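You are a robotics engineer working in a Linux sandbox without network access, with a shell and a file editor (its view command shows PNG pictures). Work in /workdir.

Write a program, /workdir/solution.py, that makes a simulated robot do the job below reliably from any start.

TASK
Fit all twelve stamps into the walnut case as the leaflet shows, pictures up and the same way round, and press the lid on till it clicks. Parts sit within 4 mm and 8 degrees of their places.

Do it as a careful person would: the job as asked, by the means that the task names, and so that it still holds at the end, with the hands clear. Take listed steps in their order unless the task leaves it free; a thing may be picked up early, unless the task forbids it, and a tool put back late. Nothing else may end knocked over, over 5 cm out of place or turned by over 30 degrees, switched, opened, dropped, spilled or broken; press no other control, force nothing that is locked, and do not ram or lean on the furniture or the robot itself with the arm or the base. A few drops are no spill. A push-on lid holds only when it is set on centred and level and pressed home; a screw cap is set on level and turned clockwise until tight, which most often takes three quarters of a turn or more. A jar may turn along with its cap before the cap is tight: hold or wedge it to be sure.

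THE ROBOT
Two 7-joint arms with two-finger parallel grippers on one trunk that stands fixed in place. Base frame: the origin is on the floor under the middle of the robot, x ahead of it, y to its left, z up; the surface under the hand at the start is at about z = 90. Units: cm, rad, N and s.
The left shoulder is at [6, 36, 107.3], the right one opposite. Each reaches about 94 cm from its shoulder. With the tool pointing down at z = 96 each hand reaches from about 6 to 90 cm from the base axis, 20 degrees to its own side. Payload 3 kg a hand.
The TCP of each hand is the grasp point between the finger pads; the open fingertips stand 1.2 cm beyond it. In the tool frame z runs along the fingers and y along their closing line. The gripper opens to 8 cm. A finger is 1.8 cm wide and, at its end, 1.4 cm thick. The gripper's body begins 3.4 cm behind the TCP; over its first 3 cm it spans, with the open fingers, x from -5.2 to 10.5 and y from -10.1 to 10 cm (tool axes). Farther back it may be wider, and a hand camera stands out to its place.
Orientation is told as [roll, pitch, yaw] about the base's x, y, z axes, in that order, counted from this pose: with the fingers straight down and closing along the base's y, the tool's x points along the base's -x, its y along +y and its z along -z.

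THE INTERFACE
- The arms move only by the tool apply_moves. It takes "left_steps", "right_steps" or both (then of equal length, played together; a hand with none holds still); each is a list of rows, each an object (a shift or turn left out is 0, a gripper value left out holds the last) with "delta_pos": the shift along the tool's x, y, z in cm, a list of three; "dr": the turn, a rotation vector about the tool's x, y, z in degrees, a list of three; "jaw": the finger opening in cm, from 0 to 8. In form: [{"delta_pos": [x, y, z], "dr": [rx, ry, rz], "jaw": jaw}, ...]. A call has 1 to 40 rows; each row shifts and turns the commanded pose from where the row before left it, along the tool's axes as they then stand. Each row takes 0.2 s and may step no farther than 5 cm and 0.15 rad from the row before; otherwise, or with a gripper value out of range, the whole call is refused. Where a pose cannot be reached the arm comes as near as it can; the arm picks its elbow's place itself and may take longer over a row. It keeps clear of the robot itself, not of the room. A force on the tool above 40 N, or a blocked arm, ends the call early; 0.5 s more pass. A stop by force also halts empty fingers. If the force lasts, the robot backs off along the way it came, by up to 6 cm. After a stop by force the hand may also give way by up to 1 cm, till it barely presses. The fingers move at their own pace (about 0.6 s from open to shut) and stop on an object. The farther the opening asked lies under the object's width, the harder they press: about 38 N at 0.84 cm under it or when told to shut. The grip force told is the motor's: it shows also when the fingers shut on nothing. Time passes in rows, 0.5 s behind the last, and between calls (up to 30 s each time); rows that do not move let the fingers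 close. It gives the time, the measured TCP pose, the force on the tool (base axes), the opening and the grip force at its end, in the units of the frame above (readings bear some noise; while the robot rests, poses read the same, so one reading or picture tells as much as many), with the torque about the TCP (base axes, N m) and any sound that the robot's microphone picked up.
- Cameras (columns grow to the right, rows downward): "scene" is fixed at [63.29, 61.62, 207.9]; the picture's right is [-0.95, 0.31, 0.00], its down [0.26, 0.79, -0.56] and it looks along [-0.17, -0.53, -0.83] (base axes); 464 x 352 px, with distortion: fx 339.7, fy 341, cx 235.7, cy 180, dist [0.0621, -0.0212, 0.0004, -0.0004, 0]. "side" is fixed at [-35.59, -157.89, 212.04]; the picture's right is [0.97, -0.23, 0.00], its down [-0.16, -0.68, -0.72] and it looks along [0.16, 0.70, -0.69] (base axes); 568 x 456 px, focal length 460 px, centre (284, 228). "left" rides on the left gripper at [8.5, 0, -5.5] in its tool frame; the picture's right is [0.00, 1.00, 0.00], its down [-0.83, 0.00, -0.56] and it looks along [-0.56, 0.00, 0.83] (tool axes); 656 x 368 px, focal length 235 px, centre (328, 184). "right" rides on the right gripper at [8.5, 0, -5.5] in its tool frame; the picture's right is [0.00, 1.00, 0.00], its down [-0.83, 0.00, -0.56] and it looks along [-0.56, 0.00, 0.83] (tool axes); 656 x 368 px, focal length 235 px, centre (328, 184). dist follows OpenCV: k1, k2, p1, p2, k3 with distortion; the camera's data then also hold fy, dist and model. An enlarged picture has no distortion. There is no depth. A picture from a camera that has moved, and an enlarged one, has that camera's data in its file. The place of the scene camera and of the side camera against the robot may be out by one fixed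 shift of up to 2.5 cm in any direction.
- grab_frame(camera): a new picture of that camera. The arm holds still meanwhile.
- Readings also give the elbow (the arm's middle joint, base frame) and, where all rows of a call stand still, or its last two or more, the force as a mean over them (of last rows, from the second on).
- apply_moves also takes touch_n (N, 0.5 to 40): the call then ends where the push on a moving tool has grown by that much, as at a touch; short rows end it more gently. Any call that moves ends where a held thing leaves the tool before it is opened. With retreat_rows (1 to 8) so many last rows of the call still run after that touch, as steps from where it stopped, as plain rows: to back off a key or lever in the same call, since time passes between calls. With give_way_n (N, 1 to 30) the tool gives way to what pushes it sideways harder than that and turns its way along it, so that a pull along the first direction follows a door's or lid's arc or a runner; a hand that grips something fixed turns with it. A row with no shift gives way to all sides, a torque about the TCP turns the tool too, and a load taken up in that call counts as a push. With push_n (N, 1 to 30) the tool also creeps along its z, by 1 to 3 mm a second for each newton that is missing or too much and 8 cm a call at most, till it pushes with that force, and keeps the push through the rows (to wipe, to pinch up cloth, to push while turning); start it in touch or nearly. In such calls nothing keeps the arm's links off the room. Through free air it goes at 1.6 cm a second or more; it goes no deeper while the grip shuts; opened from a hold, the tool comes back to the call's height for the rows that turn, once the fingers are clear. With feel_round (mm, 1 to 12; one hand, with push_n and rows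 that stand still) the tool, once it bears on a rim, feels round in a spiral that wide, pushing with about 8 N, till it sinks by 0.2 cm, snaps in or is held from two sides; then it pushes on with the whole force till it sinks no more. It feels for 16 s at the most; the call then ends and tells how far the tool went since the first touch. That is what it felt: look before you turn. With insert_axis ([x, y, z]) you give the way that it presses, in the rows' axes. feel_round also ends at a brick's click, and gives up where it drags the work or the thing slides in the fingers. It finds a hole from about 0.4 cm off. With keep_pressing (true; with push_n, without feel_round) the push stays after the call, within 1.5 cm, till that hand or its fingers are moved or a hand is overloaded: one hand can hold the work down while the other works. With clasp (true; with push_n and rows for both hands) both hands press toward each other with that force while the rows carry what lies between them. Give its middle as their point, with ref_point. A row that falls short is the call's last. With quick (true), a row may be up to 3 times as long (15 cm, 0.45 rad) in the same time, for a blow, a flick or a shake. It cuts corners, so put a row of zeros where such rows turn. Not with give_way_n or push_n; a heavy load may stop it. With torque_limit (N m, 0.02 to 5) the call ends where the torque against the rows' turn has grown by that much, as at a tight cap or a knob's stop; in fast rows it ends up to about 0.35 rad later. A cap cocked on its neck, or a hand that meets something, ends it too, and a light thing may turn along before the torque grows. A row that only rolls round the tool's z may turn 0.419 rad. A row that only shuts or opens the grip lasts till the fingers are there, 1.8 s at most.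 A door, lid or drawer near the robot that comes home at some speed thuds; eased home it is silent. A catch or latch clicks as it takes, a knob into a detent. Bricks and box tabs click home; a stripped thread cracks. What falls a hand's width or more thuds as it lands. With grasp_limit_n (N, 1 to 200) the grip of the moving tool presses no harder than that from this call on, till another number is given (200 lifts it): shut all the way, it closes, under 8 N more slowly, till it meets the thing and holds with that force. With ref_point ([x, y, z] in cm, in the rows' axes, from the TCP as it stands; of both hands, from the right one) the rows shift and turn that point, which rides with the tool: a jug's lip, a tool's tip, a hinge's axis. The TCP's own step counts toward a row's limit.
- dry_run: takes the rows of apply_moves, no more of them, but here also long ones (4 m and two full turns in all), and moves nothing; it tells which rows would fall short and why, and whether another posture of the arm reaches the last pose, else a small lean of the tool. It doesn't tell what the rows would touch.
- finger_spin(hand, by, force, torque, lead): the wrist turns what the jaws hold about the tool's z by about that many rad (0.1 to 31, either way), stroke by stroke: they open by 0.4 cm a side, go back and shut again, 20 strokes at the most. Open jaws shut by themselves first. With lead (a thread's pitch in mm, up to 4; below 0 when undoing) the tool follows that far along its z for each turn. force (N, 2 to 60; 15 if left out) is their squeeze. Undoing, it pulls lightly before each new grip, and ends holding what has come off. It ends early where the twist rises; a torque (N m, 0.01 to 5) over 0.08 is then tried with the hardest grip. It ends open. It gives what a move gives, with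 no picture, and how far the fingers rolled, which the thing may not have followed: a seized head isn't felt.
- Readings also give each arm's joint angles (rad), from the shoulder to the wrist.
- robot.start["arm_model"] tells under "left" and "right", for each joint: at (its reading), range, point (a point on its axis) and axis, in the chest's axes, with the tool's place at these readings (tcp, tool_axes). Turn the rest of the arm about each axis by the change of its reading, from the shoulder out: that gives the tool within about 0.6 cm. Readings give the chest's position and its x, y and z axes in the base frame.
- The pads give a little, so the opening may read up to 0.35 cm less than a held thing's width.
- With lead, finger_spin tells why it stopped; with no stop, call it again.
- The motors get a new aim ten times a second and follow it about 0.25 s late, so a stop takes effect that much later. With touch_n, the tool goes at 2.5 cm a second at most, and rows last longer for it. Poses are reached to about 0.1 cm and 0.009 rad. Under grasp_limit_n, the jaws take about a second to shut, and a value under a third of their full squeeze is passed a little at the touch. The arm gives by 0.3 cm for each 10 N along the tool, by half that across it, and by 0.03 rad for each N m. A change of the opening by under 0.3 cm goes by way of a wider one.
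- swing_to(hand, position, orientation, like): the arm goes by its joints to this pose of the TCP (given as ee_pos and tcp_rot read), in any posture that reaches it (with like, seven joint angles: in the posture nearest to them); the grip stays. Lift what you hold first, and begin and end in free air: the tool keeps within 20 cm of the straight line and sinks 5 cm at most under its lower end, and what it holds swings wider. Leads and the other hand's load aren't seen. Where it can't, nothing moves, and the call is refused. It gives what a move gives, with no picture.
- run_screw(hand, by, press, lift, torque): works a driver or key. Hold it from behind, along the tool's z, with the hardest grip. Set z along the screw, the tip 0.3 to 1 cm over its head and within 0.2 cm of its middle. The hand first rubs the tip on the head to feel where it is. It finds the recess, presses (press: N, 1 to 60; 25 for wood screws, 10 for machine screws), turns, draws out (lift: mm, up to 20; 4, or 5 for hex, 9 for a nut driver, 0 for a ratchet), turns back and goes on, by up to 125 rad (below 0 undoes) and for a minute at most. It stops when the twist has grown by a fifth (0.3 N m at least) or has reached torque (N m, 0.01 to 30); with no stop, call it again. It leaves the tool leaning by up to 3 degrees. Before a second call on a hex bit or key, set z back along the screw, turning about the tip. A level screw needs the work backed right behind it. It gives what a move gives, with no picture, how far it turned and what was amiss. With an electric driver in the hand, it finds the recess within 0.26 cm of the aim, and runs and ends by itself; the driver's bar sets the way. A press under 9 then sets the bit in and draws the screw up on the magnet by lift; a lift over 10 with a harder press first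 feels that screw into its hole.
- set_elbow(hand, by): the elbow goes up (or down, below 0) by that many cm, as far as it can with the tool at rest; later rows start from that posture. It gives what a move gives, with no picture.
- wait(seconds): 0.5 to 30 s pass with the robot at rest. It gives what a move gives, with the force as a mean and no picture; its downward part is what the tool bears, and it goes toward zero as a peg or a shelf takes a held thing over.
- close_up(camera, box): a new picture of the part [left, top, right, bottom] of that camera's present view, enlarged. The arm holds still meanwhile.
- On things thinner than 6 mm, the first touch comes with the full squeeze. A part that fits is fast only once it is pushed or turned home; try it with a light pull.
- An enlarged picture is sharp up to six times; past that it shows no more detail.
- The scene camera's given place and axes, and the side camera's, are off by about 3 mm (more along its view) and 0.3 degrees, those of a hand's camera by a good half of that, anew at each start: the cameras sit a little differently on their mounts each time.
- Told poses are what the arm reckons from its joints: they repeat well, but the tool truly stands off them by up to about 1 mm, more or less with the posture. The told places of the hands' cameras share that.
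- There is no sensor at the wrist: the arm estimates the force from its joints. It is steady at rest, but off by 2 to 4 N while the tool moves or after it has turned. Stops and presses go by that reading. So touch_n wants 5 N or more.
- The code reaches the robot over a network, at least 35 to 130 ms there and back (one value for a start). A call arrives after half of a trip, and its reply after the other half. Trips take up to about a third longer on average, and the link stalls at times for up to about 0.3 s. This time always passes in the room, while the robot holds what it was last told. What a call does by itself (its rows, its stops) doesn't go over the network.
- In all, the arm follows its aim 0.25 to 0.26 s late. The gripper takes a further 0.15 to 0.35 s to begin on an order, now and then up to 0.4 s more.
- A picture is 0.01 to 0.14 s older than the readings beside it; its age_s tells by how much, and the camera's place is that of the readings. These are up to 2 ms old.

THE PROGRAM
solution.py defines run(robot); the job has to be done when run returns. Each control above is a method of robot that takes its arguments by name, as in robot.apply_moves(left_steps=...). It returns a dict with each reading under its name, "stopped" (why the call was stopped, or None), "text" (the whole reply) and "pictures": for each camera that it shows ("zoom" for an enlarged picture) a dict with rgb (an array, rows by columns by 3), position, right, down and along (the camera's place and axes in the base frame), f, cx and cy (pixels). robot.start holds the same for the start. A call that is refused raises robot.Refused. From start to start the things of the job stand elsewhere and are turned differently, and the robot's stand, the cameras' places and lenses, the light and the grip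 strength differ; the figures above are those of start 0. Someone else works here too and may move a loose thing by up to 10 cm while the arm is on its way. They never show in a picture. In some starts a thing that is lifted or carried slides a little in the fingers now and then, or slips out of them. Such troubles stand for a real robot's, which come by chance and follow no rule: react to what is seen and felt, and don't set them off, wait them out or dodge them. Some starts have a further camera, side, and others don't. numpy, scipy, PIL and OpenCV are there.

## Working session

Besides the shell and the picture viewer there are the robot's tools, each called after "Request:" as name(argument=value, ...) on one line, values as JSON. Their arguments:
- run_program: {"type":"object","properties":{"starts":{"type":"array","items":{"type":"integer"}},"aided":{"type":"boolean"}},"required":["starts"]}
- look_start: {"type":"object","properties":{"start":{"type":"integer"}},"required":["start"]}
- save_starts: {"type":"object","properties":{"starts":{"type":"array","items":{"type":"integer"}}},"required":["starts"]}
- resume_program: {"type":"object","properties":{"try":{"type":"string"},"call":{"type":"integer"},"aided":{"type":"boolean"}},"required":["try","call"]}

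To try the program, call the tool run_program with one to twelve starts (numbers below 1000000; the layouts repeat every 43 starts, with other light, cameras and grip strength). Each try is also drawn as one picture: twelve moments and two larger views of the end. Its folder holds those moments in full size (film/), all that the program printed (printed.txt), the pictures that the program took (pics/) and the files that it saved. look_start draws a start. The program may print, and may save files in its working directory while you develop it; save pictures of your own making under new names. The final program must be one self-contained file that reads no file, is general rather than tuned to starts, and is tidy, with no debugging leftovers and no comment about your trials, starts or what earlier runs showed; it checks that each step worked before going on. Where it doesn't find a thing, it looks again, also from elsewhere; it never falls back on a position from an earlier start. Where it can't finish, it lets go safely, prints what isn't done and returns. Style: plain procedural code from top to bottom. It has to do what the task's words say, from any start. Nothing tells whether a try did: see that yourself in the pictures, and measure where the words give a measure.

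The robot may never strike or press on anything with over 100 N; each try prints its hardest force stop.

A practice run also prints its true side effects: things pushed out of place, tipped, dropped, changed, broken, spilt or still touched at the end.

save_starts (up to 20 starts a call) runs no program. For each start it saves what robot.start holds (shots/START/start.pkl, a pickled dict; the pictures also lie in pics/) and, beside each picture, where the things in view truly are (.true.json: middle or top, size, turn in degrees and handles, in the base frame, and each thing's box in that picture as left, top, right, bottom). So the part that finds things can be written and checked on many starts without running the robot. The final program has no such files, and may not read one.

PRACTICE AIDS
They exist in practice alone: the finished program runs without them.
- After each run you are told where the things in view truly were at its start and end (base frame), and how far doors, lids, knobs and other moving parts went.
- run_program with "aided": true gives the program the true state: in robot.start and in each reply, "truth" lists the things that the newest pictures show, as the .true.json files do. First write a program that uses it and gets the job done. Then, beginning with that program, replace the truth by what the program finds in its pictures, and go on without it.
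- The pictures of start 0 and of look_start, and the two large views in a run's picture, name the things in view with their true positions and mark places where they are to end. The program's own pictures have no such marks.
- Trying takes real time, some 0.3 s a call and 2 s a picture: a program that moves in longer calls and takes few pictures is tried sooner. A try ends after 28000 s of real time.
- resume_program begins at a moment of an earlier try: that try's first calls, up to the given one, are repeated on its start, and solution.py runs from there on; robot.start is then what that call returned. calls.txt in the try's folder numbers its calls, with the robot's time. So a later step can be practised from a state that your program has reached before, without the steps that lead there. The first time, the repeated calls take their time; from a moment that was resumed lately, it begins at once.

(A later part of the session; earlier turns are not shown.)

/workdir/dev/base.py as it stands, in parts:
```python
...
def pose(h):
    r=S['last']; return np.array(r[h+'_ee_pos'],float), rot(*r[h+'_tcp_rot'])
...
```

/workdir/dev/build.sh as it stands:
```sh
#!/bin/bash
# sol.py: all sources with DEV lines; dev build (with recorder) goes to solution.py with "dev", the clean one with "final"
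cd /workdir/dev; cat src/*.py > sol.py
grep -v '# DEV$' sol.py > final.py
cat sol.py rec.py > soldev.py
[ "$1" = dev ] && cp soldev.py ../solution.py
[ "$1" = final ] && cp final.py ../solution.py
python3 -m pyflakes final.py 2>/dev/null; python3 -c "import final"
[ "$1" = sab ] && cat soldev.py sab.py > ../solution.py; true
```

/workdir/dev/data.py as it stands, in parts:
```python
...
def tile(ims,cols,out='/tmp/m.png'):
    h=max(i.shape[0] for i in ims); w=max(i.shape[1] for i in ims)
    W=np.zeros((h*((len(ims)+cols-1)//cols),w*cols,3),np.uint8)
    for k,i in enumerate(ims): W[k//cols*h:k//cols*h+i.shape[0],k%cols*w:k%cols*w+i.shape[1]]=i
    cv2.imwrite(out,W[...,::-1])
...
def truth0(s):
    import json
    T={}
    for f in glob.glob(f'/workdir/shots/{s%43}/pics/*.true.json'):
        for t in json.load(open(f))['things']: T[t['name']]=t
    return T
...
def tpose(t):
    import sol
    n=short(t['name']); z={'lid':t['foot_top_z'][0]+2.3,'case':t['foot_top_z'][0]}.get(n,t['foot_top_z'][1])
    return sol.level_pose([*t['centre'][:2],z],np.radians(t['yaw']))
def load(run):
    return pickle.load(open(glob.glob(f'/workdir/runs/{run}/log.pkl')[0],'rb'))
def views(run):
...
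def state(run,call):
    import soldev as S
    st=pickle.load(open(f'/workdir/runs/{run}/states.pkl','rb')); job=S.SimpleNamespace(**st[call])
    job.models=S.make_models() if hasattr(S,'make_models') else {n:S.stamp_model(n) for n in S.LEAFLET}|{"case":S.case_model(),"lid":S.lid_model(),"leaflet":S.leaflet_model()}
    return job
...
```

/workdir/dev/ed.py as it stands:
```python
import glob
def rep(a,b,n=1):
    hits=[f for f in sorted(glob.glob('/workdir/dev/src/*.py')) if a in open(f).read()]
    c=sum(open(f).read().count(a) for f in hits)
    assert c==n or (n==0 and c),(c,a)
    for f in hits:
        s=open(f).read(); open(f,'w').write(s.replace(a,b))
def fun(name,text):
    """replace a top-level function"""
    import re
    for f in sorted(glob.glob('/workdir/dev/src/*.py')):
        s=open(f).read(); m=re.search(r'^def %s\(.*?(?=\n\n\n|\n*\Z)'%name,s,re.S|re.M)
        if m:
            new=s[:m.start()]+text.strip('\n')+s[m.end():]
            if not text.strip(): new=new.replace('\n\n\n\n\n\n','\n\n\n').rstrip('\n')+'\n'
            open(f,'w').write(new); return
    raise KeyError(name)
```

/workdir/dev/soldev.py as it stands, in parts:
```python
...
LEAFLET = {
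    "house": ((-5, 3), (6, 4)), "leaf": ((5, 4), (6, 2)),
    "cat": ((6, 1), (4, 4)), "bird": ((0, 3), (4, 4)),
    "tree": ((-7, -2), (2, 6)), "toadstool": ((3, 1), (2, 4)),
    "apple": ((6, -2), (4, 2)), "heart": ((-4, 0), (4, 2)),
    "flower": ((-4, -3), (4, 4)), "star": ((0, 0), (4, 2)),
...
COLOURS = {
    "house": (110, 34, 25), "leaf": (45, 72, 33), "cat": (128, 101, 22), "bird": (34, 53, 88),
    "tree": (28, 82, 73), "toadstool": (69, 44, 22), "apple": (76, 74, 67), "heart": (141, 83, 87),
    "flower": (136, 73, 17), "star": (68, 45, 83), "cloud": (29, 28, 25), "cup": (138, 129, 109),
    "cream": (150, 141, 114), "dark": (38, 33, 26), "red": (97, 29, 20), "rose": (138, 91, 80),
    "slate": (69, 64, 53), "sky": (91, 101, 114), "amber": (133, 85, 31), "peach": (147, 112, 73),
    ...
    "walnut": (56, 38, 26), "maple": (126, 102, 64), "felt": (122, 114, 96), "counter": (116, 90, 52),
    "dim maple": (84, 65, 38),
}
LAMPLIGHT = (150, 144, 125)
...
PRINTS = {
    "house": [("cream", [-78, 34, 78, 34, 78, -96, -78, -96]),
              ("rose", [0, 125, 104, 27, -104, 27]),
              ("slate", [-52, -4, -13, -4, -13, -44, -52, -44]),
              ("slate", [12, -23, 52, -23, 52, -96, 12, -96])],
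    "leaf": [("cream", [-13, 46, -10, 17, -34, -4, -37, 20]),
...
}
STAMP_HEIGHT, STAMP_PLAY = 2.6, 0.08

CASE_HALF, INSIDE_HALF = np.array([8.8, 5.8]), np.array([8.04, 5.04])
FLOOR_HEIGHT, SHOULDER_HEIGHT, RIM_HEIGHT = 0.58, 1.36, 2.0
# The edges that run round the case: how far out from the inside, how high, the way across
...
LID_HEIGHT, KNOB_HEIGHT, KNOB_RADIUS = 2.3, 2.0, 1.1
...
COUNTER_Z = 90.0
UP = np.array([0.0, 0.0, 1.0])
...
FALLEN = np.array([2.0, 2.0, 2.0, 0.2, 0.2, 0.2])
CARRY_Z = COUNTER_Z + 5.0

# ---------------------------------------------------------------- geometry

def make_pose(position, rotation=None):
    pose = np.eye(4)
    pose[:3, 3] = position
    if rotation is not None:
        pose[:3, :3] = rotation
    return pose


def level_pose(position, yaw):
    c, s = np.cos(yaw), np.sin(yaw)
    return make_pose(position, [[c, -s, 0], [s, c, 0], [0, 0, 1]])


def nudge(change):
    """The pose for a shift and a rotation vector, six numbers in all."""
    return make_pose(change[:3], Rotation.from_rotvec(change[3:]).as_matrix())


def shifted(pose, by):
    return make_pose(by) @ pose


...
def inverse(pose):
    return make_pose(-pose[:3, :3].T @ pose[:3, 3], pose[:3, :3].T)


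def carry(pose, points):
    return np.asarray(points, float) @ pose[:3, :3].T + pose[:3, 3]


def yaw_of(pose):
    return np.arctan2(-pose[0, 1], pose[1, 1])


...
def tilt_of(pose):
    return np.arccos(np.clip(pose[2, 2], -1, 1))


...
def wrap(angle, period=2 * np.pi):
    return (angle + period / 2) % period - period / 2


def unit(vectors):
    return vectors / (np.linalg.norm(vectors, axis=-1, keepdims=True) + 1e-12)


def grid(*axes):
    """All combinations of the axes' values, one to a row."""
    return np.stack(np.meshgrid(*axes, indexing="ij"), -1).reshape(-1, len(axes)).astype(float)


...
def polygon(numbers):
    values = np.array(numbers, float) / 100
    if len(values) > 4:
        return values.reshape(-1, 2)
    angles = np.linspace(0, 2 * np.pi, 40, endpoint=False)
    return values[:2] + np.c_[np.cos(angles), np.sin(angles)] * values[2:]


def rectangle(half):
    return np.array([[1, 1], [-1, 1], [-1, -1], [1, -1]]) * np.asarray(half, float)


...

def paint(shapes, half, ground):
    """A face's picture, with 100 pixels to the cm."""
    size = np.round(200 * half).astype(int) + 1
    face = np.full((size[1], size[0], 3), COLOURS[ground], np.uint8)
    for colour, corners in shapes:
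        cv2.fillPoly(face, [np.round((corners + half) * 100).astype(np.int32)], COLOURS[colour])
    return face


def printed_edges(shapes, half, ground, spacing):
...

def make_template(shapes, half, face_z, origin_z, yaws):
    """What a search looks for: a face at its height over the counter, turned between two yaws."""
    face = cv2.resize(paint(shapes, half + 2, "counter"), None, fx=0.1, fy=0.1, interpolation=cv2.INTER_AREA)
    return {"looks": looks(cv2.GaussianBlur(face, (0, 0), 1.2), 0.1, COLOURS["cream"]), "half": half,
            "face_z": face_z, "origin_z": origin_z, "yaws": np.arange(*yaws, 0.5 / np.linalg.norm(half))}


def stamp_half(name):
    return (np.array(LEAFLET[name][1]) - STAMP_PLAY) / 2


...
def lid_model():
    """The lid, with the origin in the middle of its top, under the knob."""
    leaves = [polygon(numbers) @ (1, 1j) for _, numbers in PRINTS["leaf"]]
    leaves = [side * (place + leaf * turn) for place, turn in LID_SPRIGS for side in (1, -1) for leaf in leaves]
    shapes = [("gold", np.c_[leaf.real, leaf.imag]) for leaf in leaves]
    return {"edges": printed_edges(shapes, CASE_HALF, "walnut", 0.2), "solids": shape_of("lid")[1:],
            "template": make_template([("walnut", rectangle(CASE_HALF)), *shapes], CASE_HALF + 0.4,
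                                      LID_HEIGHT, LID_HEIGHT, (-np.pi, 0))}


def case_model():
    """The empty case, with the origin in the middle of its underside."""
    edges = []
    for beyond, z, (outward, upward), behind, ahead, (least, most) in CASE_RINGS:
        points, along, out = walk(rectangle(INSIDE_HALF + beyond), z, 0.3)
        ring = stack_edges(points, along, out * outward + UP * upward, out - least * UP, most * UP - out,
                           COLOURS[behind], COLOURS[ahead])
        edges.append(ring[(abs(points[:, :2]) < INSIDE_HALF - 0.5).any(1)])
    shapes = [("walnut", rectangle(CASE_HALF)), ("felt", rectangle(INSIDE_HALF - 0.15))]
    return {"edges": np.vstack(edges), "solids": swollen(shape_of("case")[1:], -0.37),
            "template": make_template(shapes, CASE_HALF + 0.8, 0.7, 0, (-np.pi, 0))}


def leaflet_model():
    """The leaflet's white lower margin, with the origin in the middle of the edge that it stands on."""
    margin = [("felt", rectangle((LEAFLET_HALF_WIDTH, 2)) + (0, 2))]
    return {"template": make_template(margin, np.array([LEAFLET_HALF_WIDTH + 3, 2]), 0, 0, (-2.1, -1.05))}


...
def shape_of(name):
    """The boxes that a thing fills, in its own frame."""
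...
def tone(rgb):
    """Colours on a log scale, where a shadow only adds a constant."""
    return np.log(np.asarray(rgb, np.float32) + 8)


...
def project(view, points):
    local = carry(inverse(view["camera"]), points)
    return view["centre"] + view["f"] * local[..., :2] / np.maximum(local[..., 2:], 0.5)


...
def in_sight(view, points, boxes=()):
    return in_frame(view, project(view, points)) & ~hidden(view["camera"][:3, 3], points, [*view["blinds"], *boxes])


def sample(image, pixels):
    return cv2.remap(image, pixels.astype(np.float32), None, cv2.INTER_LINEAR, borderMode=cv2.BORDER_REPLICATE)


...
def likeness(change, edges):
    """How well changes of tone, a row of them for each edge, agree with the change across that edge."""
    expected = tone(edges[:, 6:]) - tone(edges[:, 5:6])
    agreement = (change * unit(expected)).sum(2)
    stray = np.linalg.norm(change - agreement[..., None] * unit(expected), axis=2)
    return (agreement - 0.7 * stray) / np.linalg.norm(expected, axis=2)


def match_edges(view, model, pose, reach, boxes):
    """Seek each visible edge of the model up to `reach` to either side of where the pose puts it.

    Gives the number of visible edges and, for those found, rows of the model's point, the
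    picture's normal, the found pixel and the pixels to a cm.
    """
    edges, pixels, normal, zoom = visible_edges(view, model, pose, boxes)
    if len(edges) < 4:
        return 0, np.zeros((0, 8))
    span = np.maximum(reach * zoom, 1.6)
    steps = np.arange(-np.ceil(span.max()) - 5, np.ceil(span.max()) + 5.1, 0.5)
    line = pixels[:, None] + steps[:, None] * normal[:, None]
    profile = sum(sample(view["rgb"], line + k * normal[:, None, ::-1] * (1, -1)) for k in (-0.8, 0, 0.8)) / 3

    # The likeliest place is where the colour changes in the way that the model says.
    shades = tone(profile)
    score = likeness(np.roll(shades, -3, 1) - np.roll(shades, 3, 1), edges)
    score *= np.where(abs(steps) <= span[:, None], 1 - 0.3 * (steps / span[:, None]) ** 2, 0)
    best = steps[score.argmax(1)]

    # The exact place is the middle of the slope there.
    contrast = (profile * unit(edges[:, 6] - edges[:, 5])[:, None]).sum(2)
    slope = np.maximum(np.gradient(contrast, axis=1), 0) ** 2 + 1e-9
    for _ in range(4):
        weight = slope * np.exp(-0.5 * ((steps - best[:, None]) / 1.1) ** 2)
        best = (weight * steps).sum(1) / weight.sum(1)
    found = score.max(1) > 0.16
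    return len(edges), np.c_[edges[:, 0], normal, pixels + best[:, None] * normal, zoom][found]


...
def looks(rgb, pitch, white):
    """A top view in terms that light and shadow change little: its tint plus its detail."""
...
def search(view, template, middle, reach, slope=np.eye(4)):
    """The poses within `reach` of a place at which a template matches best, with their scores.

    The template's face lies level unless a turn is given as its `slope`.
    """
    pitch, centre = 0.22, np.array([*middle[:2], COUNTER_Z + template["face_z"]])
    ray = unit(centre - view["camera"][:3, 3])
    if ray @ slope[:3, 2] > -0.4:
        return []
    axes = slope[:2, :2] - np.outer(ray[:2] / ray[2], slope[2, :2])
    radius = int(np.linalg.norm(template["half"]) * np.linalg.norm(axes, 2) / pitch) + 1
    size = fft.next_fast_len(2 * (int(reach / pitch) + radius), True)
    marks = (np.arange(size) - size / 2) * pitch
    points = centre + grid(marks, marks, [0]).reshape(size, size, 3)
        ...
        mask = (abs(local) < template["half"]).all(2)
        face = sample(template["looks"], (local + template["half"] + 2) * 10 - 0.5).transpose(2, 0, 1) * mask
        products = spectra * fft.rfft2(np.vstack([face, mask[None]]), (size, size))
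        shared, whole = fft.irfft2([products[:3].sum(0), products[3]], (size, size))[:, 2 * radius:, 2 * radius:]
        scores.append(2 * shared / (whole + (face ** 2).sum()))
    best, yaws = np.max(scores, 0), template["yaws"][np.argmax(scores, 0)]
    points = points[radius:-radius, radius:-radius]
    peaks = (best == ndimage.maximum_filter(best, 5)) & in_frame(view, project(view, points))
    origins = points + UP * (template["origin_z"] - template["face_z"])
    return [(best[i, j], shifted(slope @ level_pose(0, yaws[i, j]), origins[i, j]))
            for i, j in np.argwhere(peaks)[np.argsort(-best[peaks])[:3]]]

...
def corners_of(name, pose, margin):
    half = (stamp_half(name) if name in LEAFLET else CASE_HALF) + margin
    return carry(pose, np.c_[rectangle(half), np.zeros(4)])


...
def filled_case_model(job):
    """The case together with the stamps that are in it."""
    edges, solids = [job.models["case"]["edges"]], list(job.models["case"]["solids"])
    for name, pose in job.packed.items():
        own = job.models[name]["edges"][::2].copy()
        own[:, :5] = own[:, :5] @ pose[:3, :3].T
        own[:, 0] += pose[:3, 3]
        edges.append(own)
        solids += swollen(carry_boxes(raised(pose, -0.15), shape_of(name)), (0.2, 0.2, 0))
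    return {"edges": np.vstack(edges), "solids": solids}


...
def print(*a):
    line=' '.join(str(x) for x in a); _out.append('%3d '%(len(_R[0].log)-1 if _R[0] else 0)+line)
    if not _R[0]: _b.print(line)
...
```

```bash
cd /workdir/dev && cp -r src keep/src018 && cat > /tmp/e.py <<'E'
from ed import *
rep('''    "dim maple": (84, 65, 38),
''','''    "dim maple": (84, 65, 38), "foam": (82, 77, 64), "salmon": (135, 62, 42), "anything": (0, 0, 255),
''')
rep('''STAMP_HEIGHT, STAMP_PLAY = 2.6, 0.08
''','''STAMP_HEIGHT, STAMP_PLAY = 2.6, 0.08
# The layers under a stamp's block, each with its colour and its thickness, and how far they stand back.
STAMP_LAYERS, LAYER_INSET = [("red", 0.2), ("foam", 0.3)], 0.1
''')
fun('make_template','''
def make_template(shapes, half, face_z, origin, yaws):
    """What a search looks for: a face at its height over the counter, turned between two yaws.

    `origin` is the thing's pose in the face's frame.
    """
    face = cv2.resize(paint(shapes, half + 2, "counter"), None, fx=0.1, fy=0.1, interpolation=cv2.INTER_AREA)
    return {"looks": looks(cv2.GaussianBlur(face, (0, 0), 1.2), 0.1, COLOURS["cream"]), "half": half,
            "face_z": face_z, "origin": origin, "yaws": np.arange(*yaws, 0.5 / np.linalg.norm(half))}
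''')
fun('stamp_model','''
def print_of(name):
    half = stamp_half(name)
    count = max(LEAFLET[name][1]) // 2 if min(half) < 1 else 1
    stride = 2 * half / count * (half == half.max())
    bar = rectangle((0.8 * half[0], 0.09)) + (0, 0.2 - half[1])
    shapes = [("dark" if name in ("cat", "cup") else "cream", bar)]
    for k in np.arange(count) - (count - 1) / 2:
        shapes += [(colour, polygon(numbers) + k * stride) for colour, numbers in PRINTS[name]]
    return shapes


def stamp_model(name):
    """A stamp's picture, with the origin in the middle of its top."""
    half, shapes = stamp_half(name), print_of(name)
    return {"edges": printed_edges(shapes, half, name, 0.09), "solids": [],
            "template": make_template([(name, rectangle(half + 0.2)), *shapes], half - 0.1,
                                      STAMP_HEIGHT, np.eye(4), (-np.pi, np.pi))}


def block_model(name):
    """A stamp from any side: the outlines of its faces and the layers under its block."""
    edges, templates, (middle, half) = [], [], shape_of(name)[0]
    for tilt, turn in np.pi / 2 * np.array([(2, 0), (1, 0), (1, 1), (1, 2), (1, 3), (0, 0)]):
        axes = level_pose(0, turn) @ nudge([0, 0, 0, tilt, 0, 0])
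        x, y, z = half @ abs(axes[:3, :3])
        face, shapes, base = middle @ axes @ make_pose((0, 0, z)), [], -y
        for colour, thickness in STAMP_LAYERS if tilt == np.pi / 2 else []:
            shapes.append((colour, rectangle((x - LAYER_INSET, thickness / 2)) + (0, base + thickness / 2)))
            base += thickness
        shapes.append((name, rectangle((x, (y - base) / 2)) + (0, (y + base) / 2)))
        if tilt == np.pi:
            shapes = [("red", rectangle((x - LAYER_INSET, y - LAYER_INSET)))]
        edges.append(carry_edges(face, printed_edges(shapes, np.array([x, y]) + 0.1, "anything", 0.12)))
        shapes += [("salmon", corners) for _, corners in print_of(name) if tilt == np.pi]
        templates.append(make_template(shapes, np.array([x, y]) + MARGIN, 2 * z, inverse(face), (-np.pi, np.pi)))
    return {"edges": np.vstack(edges), "solids": [], "templates": templates[:3]}
''')
rep('''def paint(shapes''','''def carry_edges(pose, edges):
    return np.concatenate([carry(pose, edges[:, :1]), edges[:, 1:5] @ pose[:3, :3].T, edges[:, 5:]], 1)


def paint(shapes''')
rep('''        own = job.models[name]["edges"][::2].copy()
        own[:, :5] = own[:, :5] @ pose[:3, :3].T
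        own[:, 0] += pose[:3, 3]
        edges.append(own)
''','''        edges.append(carry_edges(pose, job.models[name]["edges"][::2]))
''')
rep('LID_HEIGHT, LID_HEIGHT, (-np.pi, 0))','LID_HEIGHT, np.eye(4), (-np.pi, 0))')
rep('0.7, 0, (-np.pi, 0))','0.7, make_pose(-0.7 * UP), (-np.pi, 0))')
rep('2]), 0, 0, (-2.1','2]), 0, np.eye(4), (-2.1')
rep('''    origins = points + UP * (template["origin_z"] - template["face_z"])
    return [(best[i, j], shifted(slope @ level_pose(0, yaws[i, j]), origins[i, j]))''','''    return [(best[i, j], shifted(slope @ level_pose(0, yaws[i, j]), points[i, j]) @ template["origin"])''')
rep('''    return (agreement - 0.7 * stray) / np.linalg.norm(expected, axis=2)
''','''    outline = (edges[:, 6:] == COLOURS["anything"]).all(2)
    return np.where(outline, np.tanh(np.linalg.norm(change, axis=2)),
                    (agreement - 0.7 * stray) / np.linalg.norm(expected, axis=2))
''')
rep('''    best = steps[score.argmax(1)]

    # The exact place is the middle of the slope there.
    contrast = (profile * unit(edges[:, 6] - edges[:, 5])[:, None]).sum(2)
''','''    best = steps[score.argmax(1)]

    # The exact place is the middle of the slope there.
    change = (np.roll(profile, -3, 1) - np.roll(profile, 3, 1))[np.arange(len(edges)), score.argmax(1)]
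    contrast = (profile * unit(change)[:, None]).sum(2)
''')
rep('CARRY_Z = COUNTER_Z + 5.0\n','CARRY_Z = COUNTER_Z + 5.0\nMARGIN = 0.3\n')
E
./p /tmp/e.py && ./build.sh && cat > /tmp/a.py <<'E'
from data import *
from soldev import *
import soldev as S, time
D=pickle.load(open('drops.pkl','rb'))
for mg in (-.05,.15,.3,.5):
  S.MARGIN=mg; res=[]; t0=time.time()
  for i,d in enumerate(D):
    n=d['name']; t=d['t']; v=dict(d['views'][0][1]); v['rgb']=v['rgb'].astype('f')
    T=[stamp_model(n)['template']]+block_model(n)['templates']
    H=sorted([(s,k,p) for k,tp in enumerate(T) for s,p in search(v,tp,d['place'],16)],key=lambda h:-h[0])
    c=project(v,np.array([t['centre']]))[0]; z=v['f']/np.linalg.norm(v['camera'][:3,3]-t['centre'])
    near=[np.linalg.norm(project(v,carry(p,[(0,0,-1.3)]))[0]-c)/z<2 for s,k,p in H]
    good=[a and abs(np.degrees(tilt_of(p))-t['tilt'])<46 for a,(s,k,p) in zip(near,H)]
    res.append((i,near.index(True) if any(near) else -1,good.index(True) if any(good) else -1))
  print(mg,time.time()-t0,[r for r in res if r[1:]!=(0,0)])
E
./p /tmp/a.py
```

```text
-0.05 11.088779211044312 [(0, 3, 3), (1, 4, 4), (2, 3, 3), (5, 0, 2), (6, 7, 7), (7, 7, 7), (8, 3, 3), (9, 6, 6), (11, 3, 3), (13, 3, 3), (14, 2, 9), (15, 3, 3), (16, -1, -1), (17, 6, 6), (18, 3, 3), (19, 5, 5), (23, 4, 4), (24, 6, 6), (26, 4, 4), (27, 9, 9), (28, 3, 3), (29, 6, 6), (31, 1, 1), (36, -1, -1), (37, 4, 4), (41, -1, -1), (44, 3, 3), (45, 1, 1), (48, 5, 5), (50, 8, 8), (51, 3, 3)]
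0.15 11.345386505126953 [(0, 3, 3), (1, 3, 3), (2, 2, 2), (6, 4, 4), (7, 3, 3), (8, 3, 5), (9, 6, 6), (11, 3, 3), (13, 3, 3), (14, 9, 9), (15, 3, 3), (16, -1, -1), (17, 6, 6), (18, 3, 3), (19, 3, 3), (21, 3, 3), (22, 3, 3), (23, 3, 3), (24, 6, 6), (27, 6, 6), (28, 3, 3), (29, 6, 6), (32, 2, 2), (36, -1, -1), (37, 3, 3), (38, 1, 1), (41, -1, -1), (44, 3, 3), (45, 1, 1), (48, 3, 3), (50, 7, 7), (51, 3, 4)]
0.3 11.938386678695679 [(0, 3, 3), (1, 3, 3), (2, 1, 1), (7, 3, 3), (8, 3, 6), (9, 6, 6), (11, 3, 3), (13, 3, 3), (14, 5, 8), (15, 3, 3), (16, -1, -1), (17, 6, 6), (18, 3, 3), (19, 3, 3), (21, 3, 3), (22, 2, 2), (23, 3, 3), (24, 7, 7), (27, 5, 5), (28, 3, 3), (32, 5, -1), (35, 3, 3), (36, -1, -1), (37, 3, 3), (40, 3, 3), (41, 5, 5), (42, 2, 2), (44, 3, 4), (45, 3, 3), (46, 3, 3), (48, 3, 3), (50, 7, 7), (51, 3, 6)]
0.5 13.461113929748535 [(0, 1, 1), (1, 3, 3), (2, 1, 1), (7, 3, 3), (8, 3, 7), (9, 6, 6), (11, 4, 4), (13, 3, 3), (14, 3, 3), (15, 3, 3), (16, -1, -1), (17, 10, 10), (18, 3, 3), (19, 4, 4), (21, 3, 4), (22, 3, 3), (23, 3, 3), (24, 7, 7), (27, 5, 5), (28, 3, 3), (32, 3, -1), (35, 4, 4), (36, -1, -1), (37, 3, 3), (40, 1, 1), (41, 4, 4), (42, -1, -1), (44, 3, 4), (45, 3, 3), (46, 3, 3), (48, 3, 3), (49, 2, 2), (50, 7, 7), (51, 3, 6)]
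```

```bash
cd /workdir/dev && cat > /tmp/a.py <<'E'
from data import *
from soldev import *
import soldev as S, time
D=pickle.load(open('drops.pkl','rb'))
L0=S.looks
for mg,k in ((.15,1),(.3,1),(.5,1),(.3,.6)):
  S.looks=lambda rgb,pitch,white: L0(rgb,pitch,(np.array(white)+8)*((np.array(COLOURS['counter'])+8)/(np.array(COLOURS['cream'])+8))**k-8)
  S.MARGIN=mg; res=[]; t0=time.time()
  for i,d in enumerate(D):
    n=d['name']; t=d['t']; v=dict(d['views'][0][1]); v['rgb']=v['rgb'].astype('f')
    T=[stamp_model(n)['template']]+block_model(n)['templates']
    H=sorted([(s,k,p) for k,tp in enumerate(T) for s,p in search(v,tp,d['place'],16)],key=lambda h:-h[0])
    c=project(v,np.array([t['centre']]))[0]; z=v['f']/np.linalg.norm(v['camera'][:3,3]-t['centre'])
    near=[np.linalg.norm(project(v,carry(p,[(0,0,-1.3)]))[0]-c)/z<2 for s,k,p in H]
    good=[a and abs(np.degrees(tilt_of(p))-t['tilt'])<46 for a,(s,k,p) in zip(near,H)]
    res.append((i,near.index(True) if any(near) else -1,good.index(True) if any(good) else -1))
  print(mg,k,[r for r in res if r[1:]!=(0,0)])
E
./p /tmp/a.py
```

```text
0.15 1 [(7, -1, -1), (8, 0, 5), (14, 2, 2), (16, -1, -1), (18, -1, -1), (19, 2, 2), (23, 1, 1), (27, 7, 7), (32, 9, 9), (35, -1, -1), (36, -1, -1), (38, 9, 9), (41, -1, -1), (42, 9, 9), (44, 1, 2), (48, -1, -1), (51, 0, 3)]
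0.3 1 [(7, -1, -1), (8, 0, 3), (10, 1, 1), (11, 3, 3), (13, 2, 2), (16, -1, -1), (18, -1, -1), (19, 6, 6), (21, 0, 2), (22, 3, 3), (23, 1, 1), (25, 0, 1), (27, 2, 2), (30, 1, 2), (32, 9, 9), (35, -1, -1), (36, -1, -1), (38, 9, 9), (40, 3, 3), (41, -1, -1), (42, 9, 9), (44, 0, 2), (46, 1, 1), (48, -1, -1), (49, 0, 1), (51, 0, 3)]
0.5 1 [(7, 6, 6), (8, 0, 3), (10, 3, 3), (11, 3, 3), (13, 3, 3), (16, -1, -1), (18, -1, -1), (19, 4, 4), (21, 0, 3), (22, 3, 3), (23, 1, 1), (24, 1, 1), (25, 0, 1), (27, 2, 2), (30, 1, 2), (32, 9, 9), (34, 0, 1), (35, -1, -1), (36, -1, -1), (38, 8, 8), (40, 2, 2), (41, -1, -1), (42, 9, 9), (44, 0, 4), (45, 0, 1), (46, 3, 3), (48, -1, -1), (49, 0, 3), (51, 0, 3)]
0.3 0.6 [(7, 3, 3), (8, 0, 6), (11, 4, 4), (13, 6, 6), (16, -1, -1), (18, 7, 7), (19, 7, 7), (21, 0, 1), (25, 0, 1), (27, 2, 2), (32, 6, 6), (35, 3, 3), (36, -1, -1), (40, 3, 3), (41, 10, 10), (42, 4, 4), (44, 0, 2), (48, 2, 2), (49, 0, 2), (51, 0, 6)]
```

```bash
cd /workdir/dev && cat > /tmp/a.py <<'E'
from data import *
from soldev import *
import soldev as S, time
D=pickle.load(open('drops.pkl','rb'))
L0=S.looks; ims=[]
for mg,k in ((.15,1),):
  S.looks=lambda rgb,pitch,white: L0(rgb,pitch,(np.array(white)+8)*((np.array(COLOURS['counter'])+8)/(np.array(COLOURS['cream'])+8))**k-8)
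  S.MARGIN=mg; res=[]; t0=time.time()
  for i in (7,18,32,35,42,36):
    d=D[i]
    n=d['name']; t=d['t']; v=dict(d['views'][0][1]); v['rgb']=v['rgb'].astype('f')
    T=[stamp_model(n)['template']]+block_model(n)['templates']
    im=v['rgb'].astype('u1')
    for k2,tp in enumerate(T):
      for s,p in search(v,tp,d['place'],16)[:2]:
        u=project(v,carry(p,[(0,0,-1.3)]))[0].astype(int); cv2.putText(im,'%d:%d'%(k2,s*100),tuple(u),0,.4,(0,0,255),1)
    print(i,n,[round(float(search(v,tp,np.array(t['centre']),1.5)[0][0]),2) for tp in T])
    X=np.array(t['centre'])+grid(np.arange(-7,7,.22),np.arange(-7,7,.22),[1]).reshape(64,64,3)
    a=S.looks(sample(v['rgb'],project(v,X)),.22,LAMPLIGHT); f=lambda a,s:cv2.resize(np.clip(128+80*a,0,255).astype('u1'),None,fx=s,fy=s)
    a=f(a,2.2); im[-a.shape[0]:,:a.shape[1]]=a; b=f(T[1 if t['tilt']>135 else 2]['looks'],1); im[-b.shape[0]:,-b.shape[1]:]=b
    ims.append(im)
tile(ims,3)
E
./p /tmp/a.py
```

```text
7 apple [0.76, -0.02, 0.81, 0.77]
18 bird [0.57, 0.14, 0.65, 0.65]
32 star [0.57, 0.6, 0.59, 0.55]
35 bird [0.71, 0.02, 0.74, 0.74]
42 tree [0.52, 0.66, 0.33, 0.45]
36 toadstool [0.42, 0.29, 0.34, 0.24]
```

View /tmp/m.png

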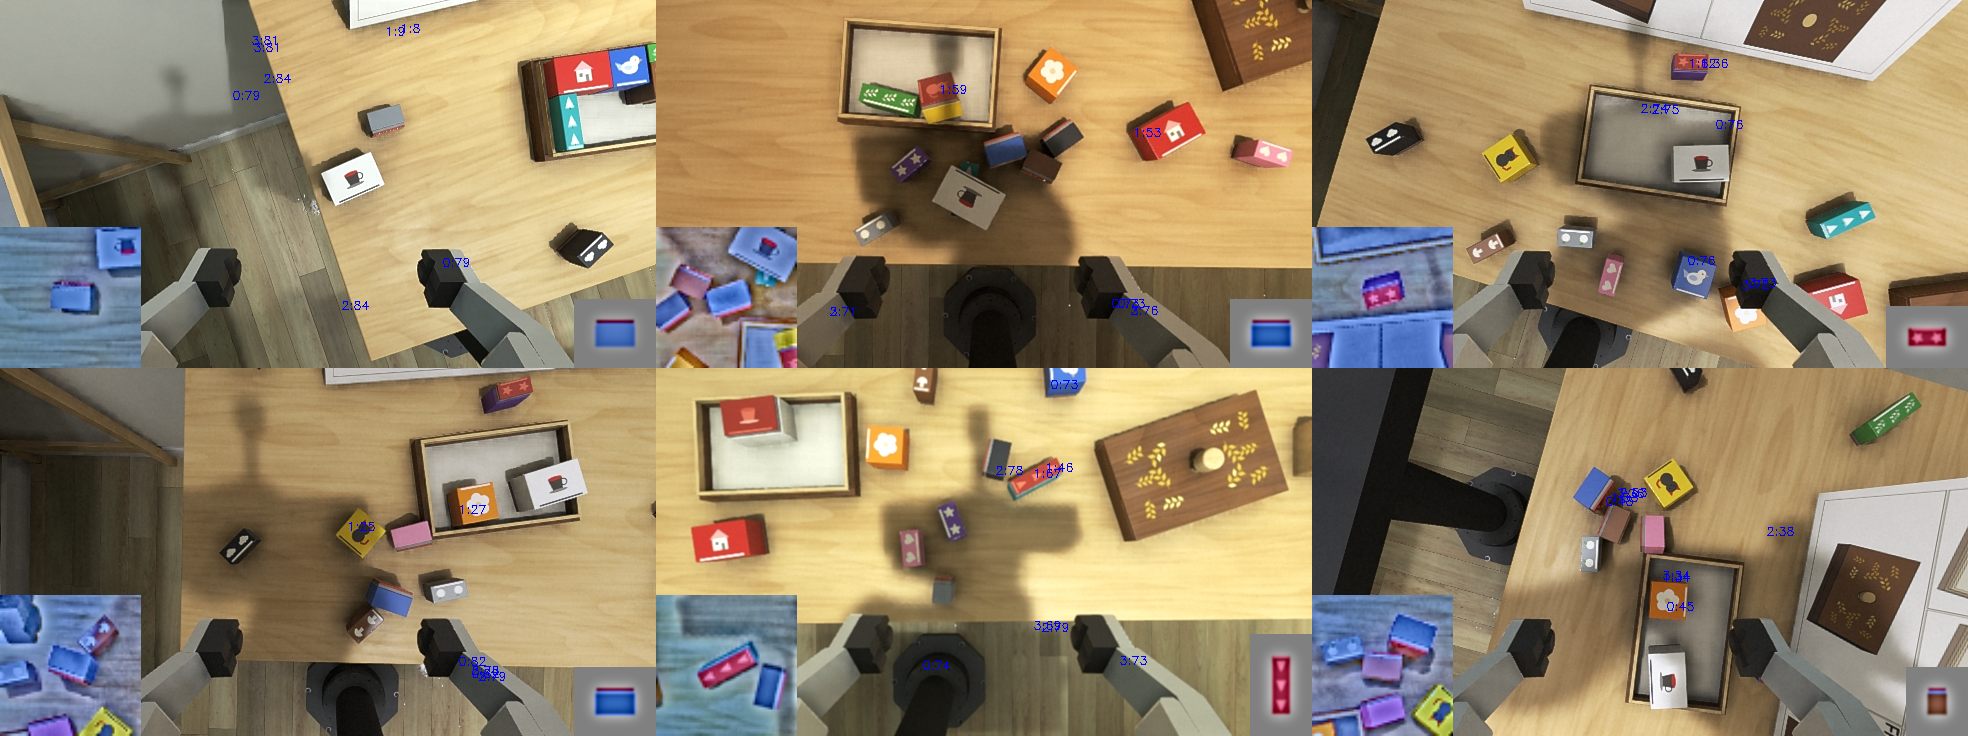

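```bash
cd /workdir/dev && cat > /tmp/a.py <<'E'
from data import *
import soldev as S, time, inspect
src=inspect.getsource(S.search).replace('pitch, centre = 0.22,','pitch, centre = PITCH,')+inspect.getsource(S.make_template).replace('1.2)','BL)')
exec(src,vars(S))
from soldev import *
D=pickle.load(open('drops.pkl','rb'))
def mk(w,r,tw,eps):
  def L(rgb,pitch,white):
    sh=tone(rgb)-tone(white); g=sh.mean(2,keepdims=True); tint=sh-g; x=g+w*tint
    d=x-cv2.GaussianBlur(x,(0,0),r/pitch)
    d/=np.sqrt(cv2.GaussianBlur((d**2).sum(2),(0,0),.6/pitch)+eps**2)[...,None]
    return d+tw*tint/np.sqrt((tint**2).sum(2,keepdims=True)+.3**2)
  return L
for pitch,bl,mg,w,r,tw,eps in ((.14,.6,.25,3,.4,0,.2),(.14,.6,.25,3,.4,.5,.2),(.14,.6,.25,5,.6,0,.3),(.14,.6,.1,3,.25,.3,.15),(.14,.6,.25,5,.25,.5,.2),(.22,1.2,.3,3,.6,.5,.2)):
  S.looks=mk(w,r,tw,eps); S.PITCH=pitch; S.BL=bl
  S.MARGIN=mg; res=[]; t0=time.time()
  for i,d in enumerate(D):
    n=d['name']; t=d['t']; v=dict(d['views'][0][1]); v['rgb']=v['rgb'].astype('f')
    T=[stamp_model(n)['template']]+block_model(n)['templates']
    H=sorted([(s,k,p) for k,tp in enumerate(T) for s,p in search(v,tp,d['place'],13)],key=lambda h:-h[0])
    c=project(v,np.array([t['centre']]))[0]; z=v['f']/np.linalg.norm(v['camera'][:3,3]-t['centre'])
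    near=[np.linalg.norm(project(v,carry(p,[(0,0,-1.3)]))[0]-c)/z<2 for s,k,p in H]
    good=[a and abs(np.degrees(tilt_of(p))-t['tilt'])<46 for a,(s,k,p) in zip(near,H)]
    res.append((i,near.index(True) if any(near) else -1,good.index(True) if any(good) else -1))
  print(pitch,bl,mg,w,r,tw,eps,round(time.time()-t0),*['%d:%d,%d'%r for r in res if r[1:]!=(0,0)])
E
./p /tmp/a.py
```

```text
0.14 0.6 0.25 3 0.4 0 0.2 23 16:1,1 19:9,-1 34:1,1 36:-1,-1 42:1,1 46:-1,-1 49:-1,-1 51:1,1
0.14 0.6 0.25 3 0.4 0.5 0.2 18 19:-1,-1 23:1,1 36:-1,-1 37:1,1 46:-1,-1 49:2,2 51:3,3
0.14 0.6 0.25 5 0.6 0 0.3 15 16:2,2 17:3,3 19:7,8 23:3,3 36:6,6 46:-1,-1 48:-1,-1 49:-1,-1 51:1,1
0.14 0.6 0.1 3 0.25 0.3 0.15 18 13:1,1 14:3,3 16:5,5 17:6,6 19:8,-1 23:4,4 36:-1,-1 37:1,1 46:-1,-1 50:0,2
0.14 0.6 0.25 5 0.25 0.5 0.2 17 19:-1,-1 23:6,6 34:1,1 36:1,1 37:1,1 46:-1,-1 51:2,2
0.22 1.2 0.3 3 0.6 0.5 0.2 8 16:1,1 17:1,1 19:8,8 23:4,4 36:-1,-1 42:1,1 46:-1,-1 48:-1,-1 49:5,5 51:1,2
```

```bash
cd /workdir/dev && cat > /tmp/b.py <<'E'
from data import *
import os
out=[]
for run in sorted(glob.glob('/workdir/runs/01[38]_*')):
    run=os.path.basename(run); s=int(run.split('start')[1]); V=[v for v in views(run) if v['call']<36 and v['f']<300 and v['camera'][2,3]>123][:4]
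    for v in V: v['rgb']=v['rgb'].astype('u1'); v['run']=run; v['leaflet']=truth0(s).get('leaflet'); out.append(v)
pickle.dump(out,open('surveys.pkl','wb')); print(len(out))
E
./p /tmp/b.py; cat > /tmp/a.py <<'E'
from data import *
import soldev as S, time, inspect
from soldev import *
V=pickle.load(open('surveys.pkl','rb'))[::2]
def mk(w,r,tw,eps):
  def L(rgb,pitch,white):
    sh=tone(rgb)-tone(white); g=sh.mean(2,keepdims=True); tint=sh-g; x=g+w*tint
    d=x-cv2.GaussianBlur(x,(0,0),r/pitch)
    d/=np.sqrt(cv2.GaussianBlur((d**2).sum(2),(0,0),.6/pitch)+eps**2)[...,None]
    return d+tw*tint/np.sqrt((tint**2).sum(2,keepdims=True)+.3**2)
  return L
for par in ((0,.6,1.3,.14),(3,.5,.5,.2),(3,.5,.8,.2)):
  S.looks=mk(*par); M={n:stamp_model(n) for n in LEAFLET}|dict(case=case_model(),lid=lid_model(),leaflet=leaflet_model()); R={n:[] for n in M}
  for v in V:
    v=dict(v,rgb=v['rgb'].astype('f')); mid=np.array([76,v['camera'][1,3]])
    for n in M:
      if n=='leaflet': continue
      if n not in v['truth']: continue
      t=tpose(v['truth'][n])
      if abs(t[:2,3]-mid).max()>28 or not in_sight(v,corners_of(n,t,0)).all(): continue
      H=search(v,M[n]['template'],mid,30); per=2*np.pi if n in LEAFLET else np.pi
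      ok=[np.linalg.norm((p-t)[:2,3])<1.2 and abs(wrap(yaw_of(p)-yaw_of(t),per))<.3 for s,p in H]
      R[n].append((max([s for (s,p),o in zip(H,ok) if o]+[0]),max([s for (s,p),o in zip(H,ok) if not o]+[0])))
  print(par,*['%s %d/%d %.2f %.2f|%.2f'%(n[:4],sum(a>b for a,b in r),len(r),np.sort([a for a,b in r])[1],np.median([a for a,b in r]),np.median([b for a,b in r])) for n,r in R.items() if r],sep='; ')
  print('   leaflet',*['%s:%.2f@%d,%d'%(v['run'][9:],s,*p[:2,3]) for v in V for s,p in search(dict(v,rgb=v['rgb'].astype('f')),M['leaflet']['template'],(88,v['camera'][1,3]),16)[:1]])
E
./p /tmp/a.py
```

```text
67Traceback (most recent call last):
  File "/tmp/a.py", line 24, in <module>
    print(par,*['%s %d/%d %.2f %.2f|%.2f'%(n[:4],sum(a>b for a,b in r),len(r),np.sort([a for a,b in r])[1],np.median([a for a,b in r]),np.median([b for a,b in r])) for n,r in R.items() if r],sep='; ')
    ~~~~~^^^^^^^^^^^^^^^^^^^^^^^^^^^^^^^^^^^^^^^^^^^^^^^^^^^^^^^^^^^^^^^^^^^^^^^^^^^^^^^^^^^^^^^^^^^^^^^^^^^^^^^^^^^^^^^^^^^^^^^^^^^^^^^^^^^^^^^^^^^^^^^^^^^^^^^^^^^^^^^^^^^^^^^^^^^^^^^^^^^^^^^^^^^^^^^
TypeError: print() got an unexpected keyword argument 'sep'
```

```bash
cd /workdir/dev && sed -i "s/,sep='; '//; s/%.2f|%.2f'/%.2f|%.2f;'/" /tmp/a.py && ./p /tmp/a.py | sed 's/0\./\./g'
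```

```text
(0, .6, 1.3, .14) hous 12/12 .84 .88|.74; leaf 18/18 .75 .79|.62; cat 16/16 .83 .86|.79; bird 15/15 .84 .88|.48; tree 12/12 .75 .85|.54; toad 15/16 .77 .88|.76; appl 10/18 .00 .71|.66; hear 14/15 .66 .83|.61; flow 15/15 .84 .90|.74; star 15/15 .80 .84|.60; cup 17/17 .72 .81|.53; clou 16/17 .64 .73|.55; case 18/18 .61 .74|.58; lid 13/13 .78 .83|.72;
   leaflet 0:.81@89,-6 0:.81@89,-5 1:.80@88,10 1:.65@93,-59 11:.73@91,8 11:.65@92,-25 2:.54@84,9 2:.62@83,-25 29:.78@90,8 29:.64@93,-59 7:.81@90,10 7:.70@92,-59 13:.77@88,8 13:.62@72,-58 17:.71@87,8 17:.62@94,-28 18:.80@92,8 18:.69@93,-58 19:.65@89,9 19:.63@90,-25 20:.62@87,9 22:.79@88,-12 22:.75@89,-13 26:.83@88,-12 26:.83@88,-11 28:.52@73,20 28:.79@84,-21 3:.84@91,5 3:.75@92,-1 30:.77@92,10 6:.84@88,14 6:.67@92,-1 9:.83@89,-4 9:.85@89,-4
(3, .5, .5, .2) hous 12/12 .84 .86|.50; leaf 18/18 .70 .75|.52; cat 13/16 .00 .76|.59; bird 15/15 .86 .90|.37; tree 12/12 .80 .88|.60; toad 16/16 .75 .84|.62; appl 15/18 .00 .78|.61; hear 14/15 .57 .74|.61; flow 15/15 .86 .91|.53; star 15/15 .81 .85|.57; cup 17/17 .76 .83|.47; clou 14/17 .00 .71|.58; case 18/18 .48 .58|.43; lid 13/13 .40 .49|.35;
   leaflet 0:.68@89,-6 0:.70@89,-7 1:.71@88,10 1:.51@92,-59 11:.60@91,8 11:.47@92,-25 2:.47@84,9 2:.45@83,-25 29:.67@90,8 29:.44@93,-59 7:.69@90,9 7:.56@92,-59 13:.68@88,8 13:.40@72,-58 17:.59@87,8 17:.42@93,-25 18:.70@92,8 18:.52@92,-58 19:.53@89,8 19:.49@90,-25 20:.49@87,9 22:.71@88,-12 22:.70@89,-13 26:.72@88,-12 26:.70@88,-11 28:.49@84,-13 28:.72@84,-21 3:.74@91,5 3:.63@92,-1 30:.68@92,8 6:.74@88,14 6:.53@92,-1 9:.73@89,-4 9:.76@89,-5
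(3, .5, .8, .2) hous 12/12 .87 .89|.58; leaf 18/18 .73 .79|.54; cat 13/16 .00 .81|.66; bird 15/15 .88 .92|.43; tree 12/12 .84 .90|.63; toad 15/16 .78 .86|.66; appl 15/18 .00 .78|.63; hear 14/15 .56 .73|.61; flow 15/15 .88 .92|.59; star 15/15 .83 .87|.58; cup 17/17 .76 .83|.46; clou 13/17 .00 .67|.59; case 18/18 .52 .61|.46; lid 13/13 .53 .60|.51;
   leaflet 0:.74@89,-6 0:.76@89,-7 1:.76@88,10 1:.57@92,-59 11:.66@91,8 11:.53@92,-25 2:.51@84,9 2:.51@83,-25 29:.73@90,8 29:.52@93,-59 7:.75@90,9 7:.61@92,-59 13:.73@88,8 13:.47@72,-58 17:.64@87,8 17:.49@93,-25 18:.75@92,8 18:.58@92,-58 19:.59@89,8 19:.55@90,-25 20:.55@87,9 22:.75@88,-12 22:.74@89,-13 26:.77@88,-12 26:.75@88,-11 28:.50@84,-13 28:.76@84,-21 3:.80@91,5 3:.68@92,-1 30:.73@92,8 6:.79@88,14 6:.59@92,-1 9:.79@89,-4 9:.81@89,-5
```

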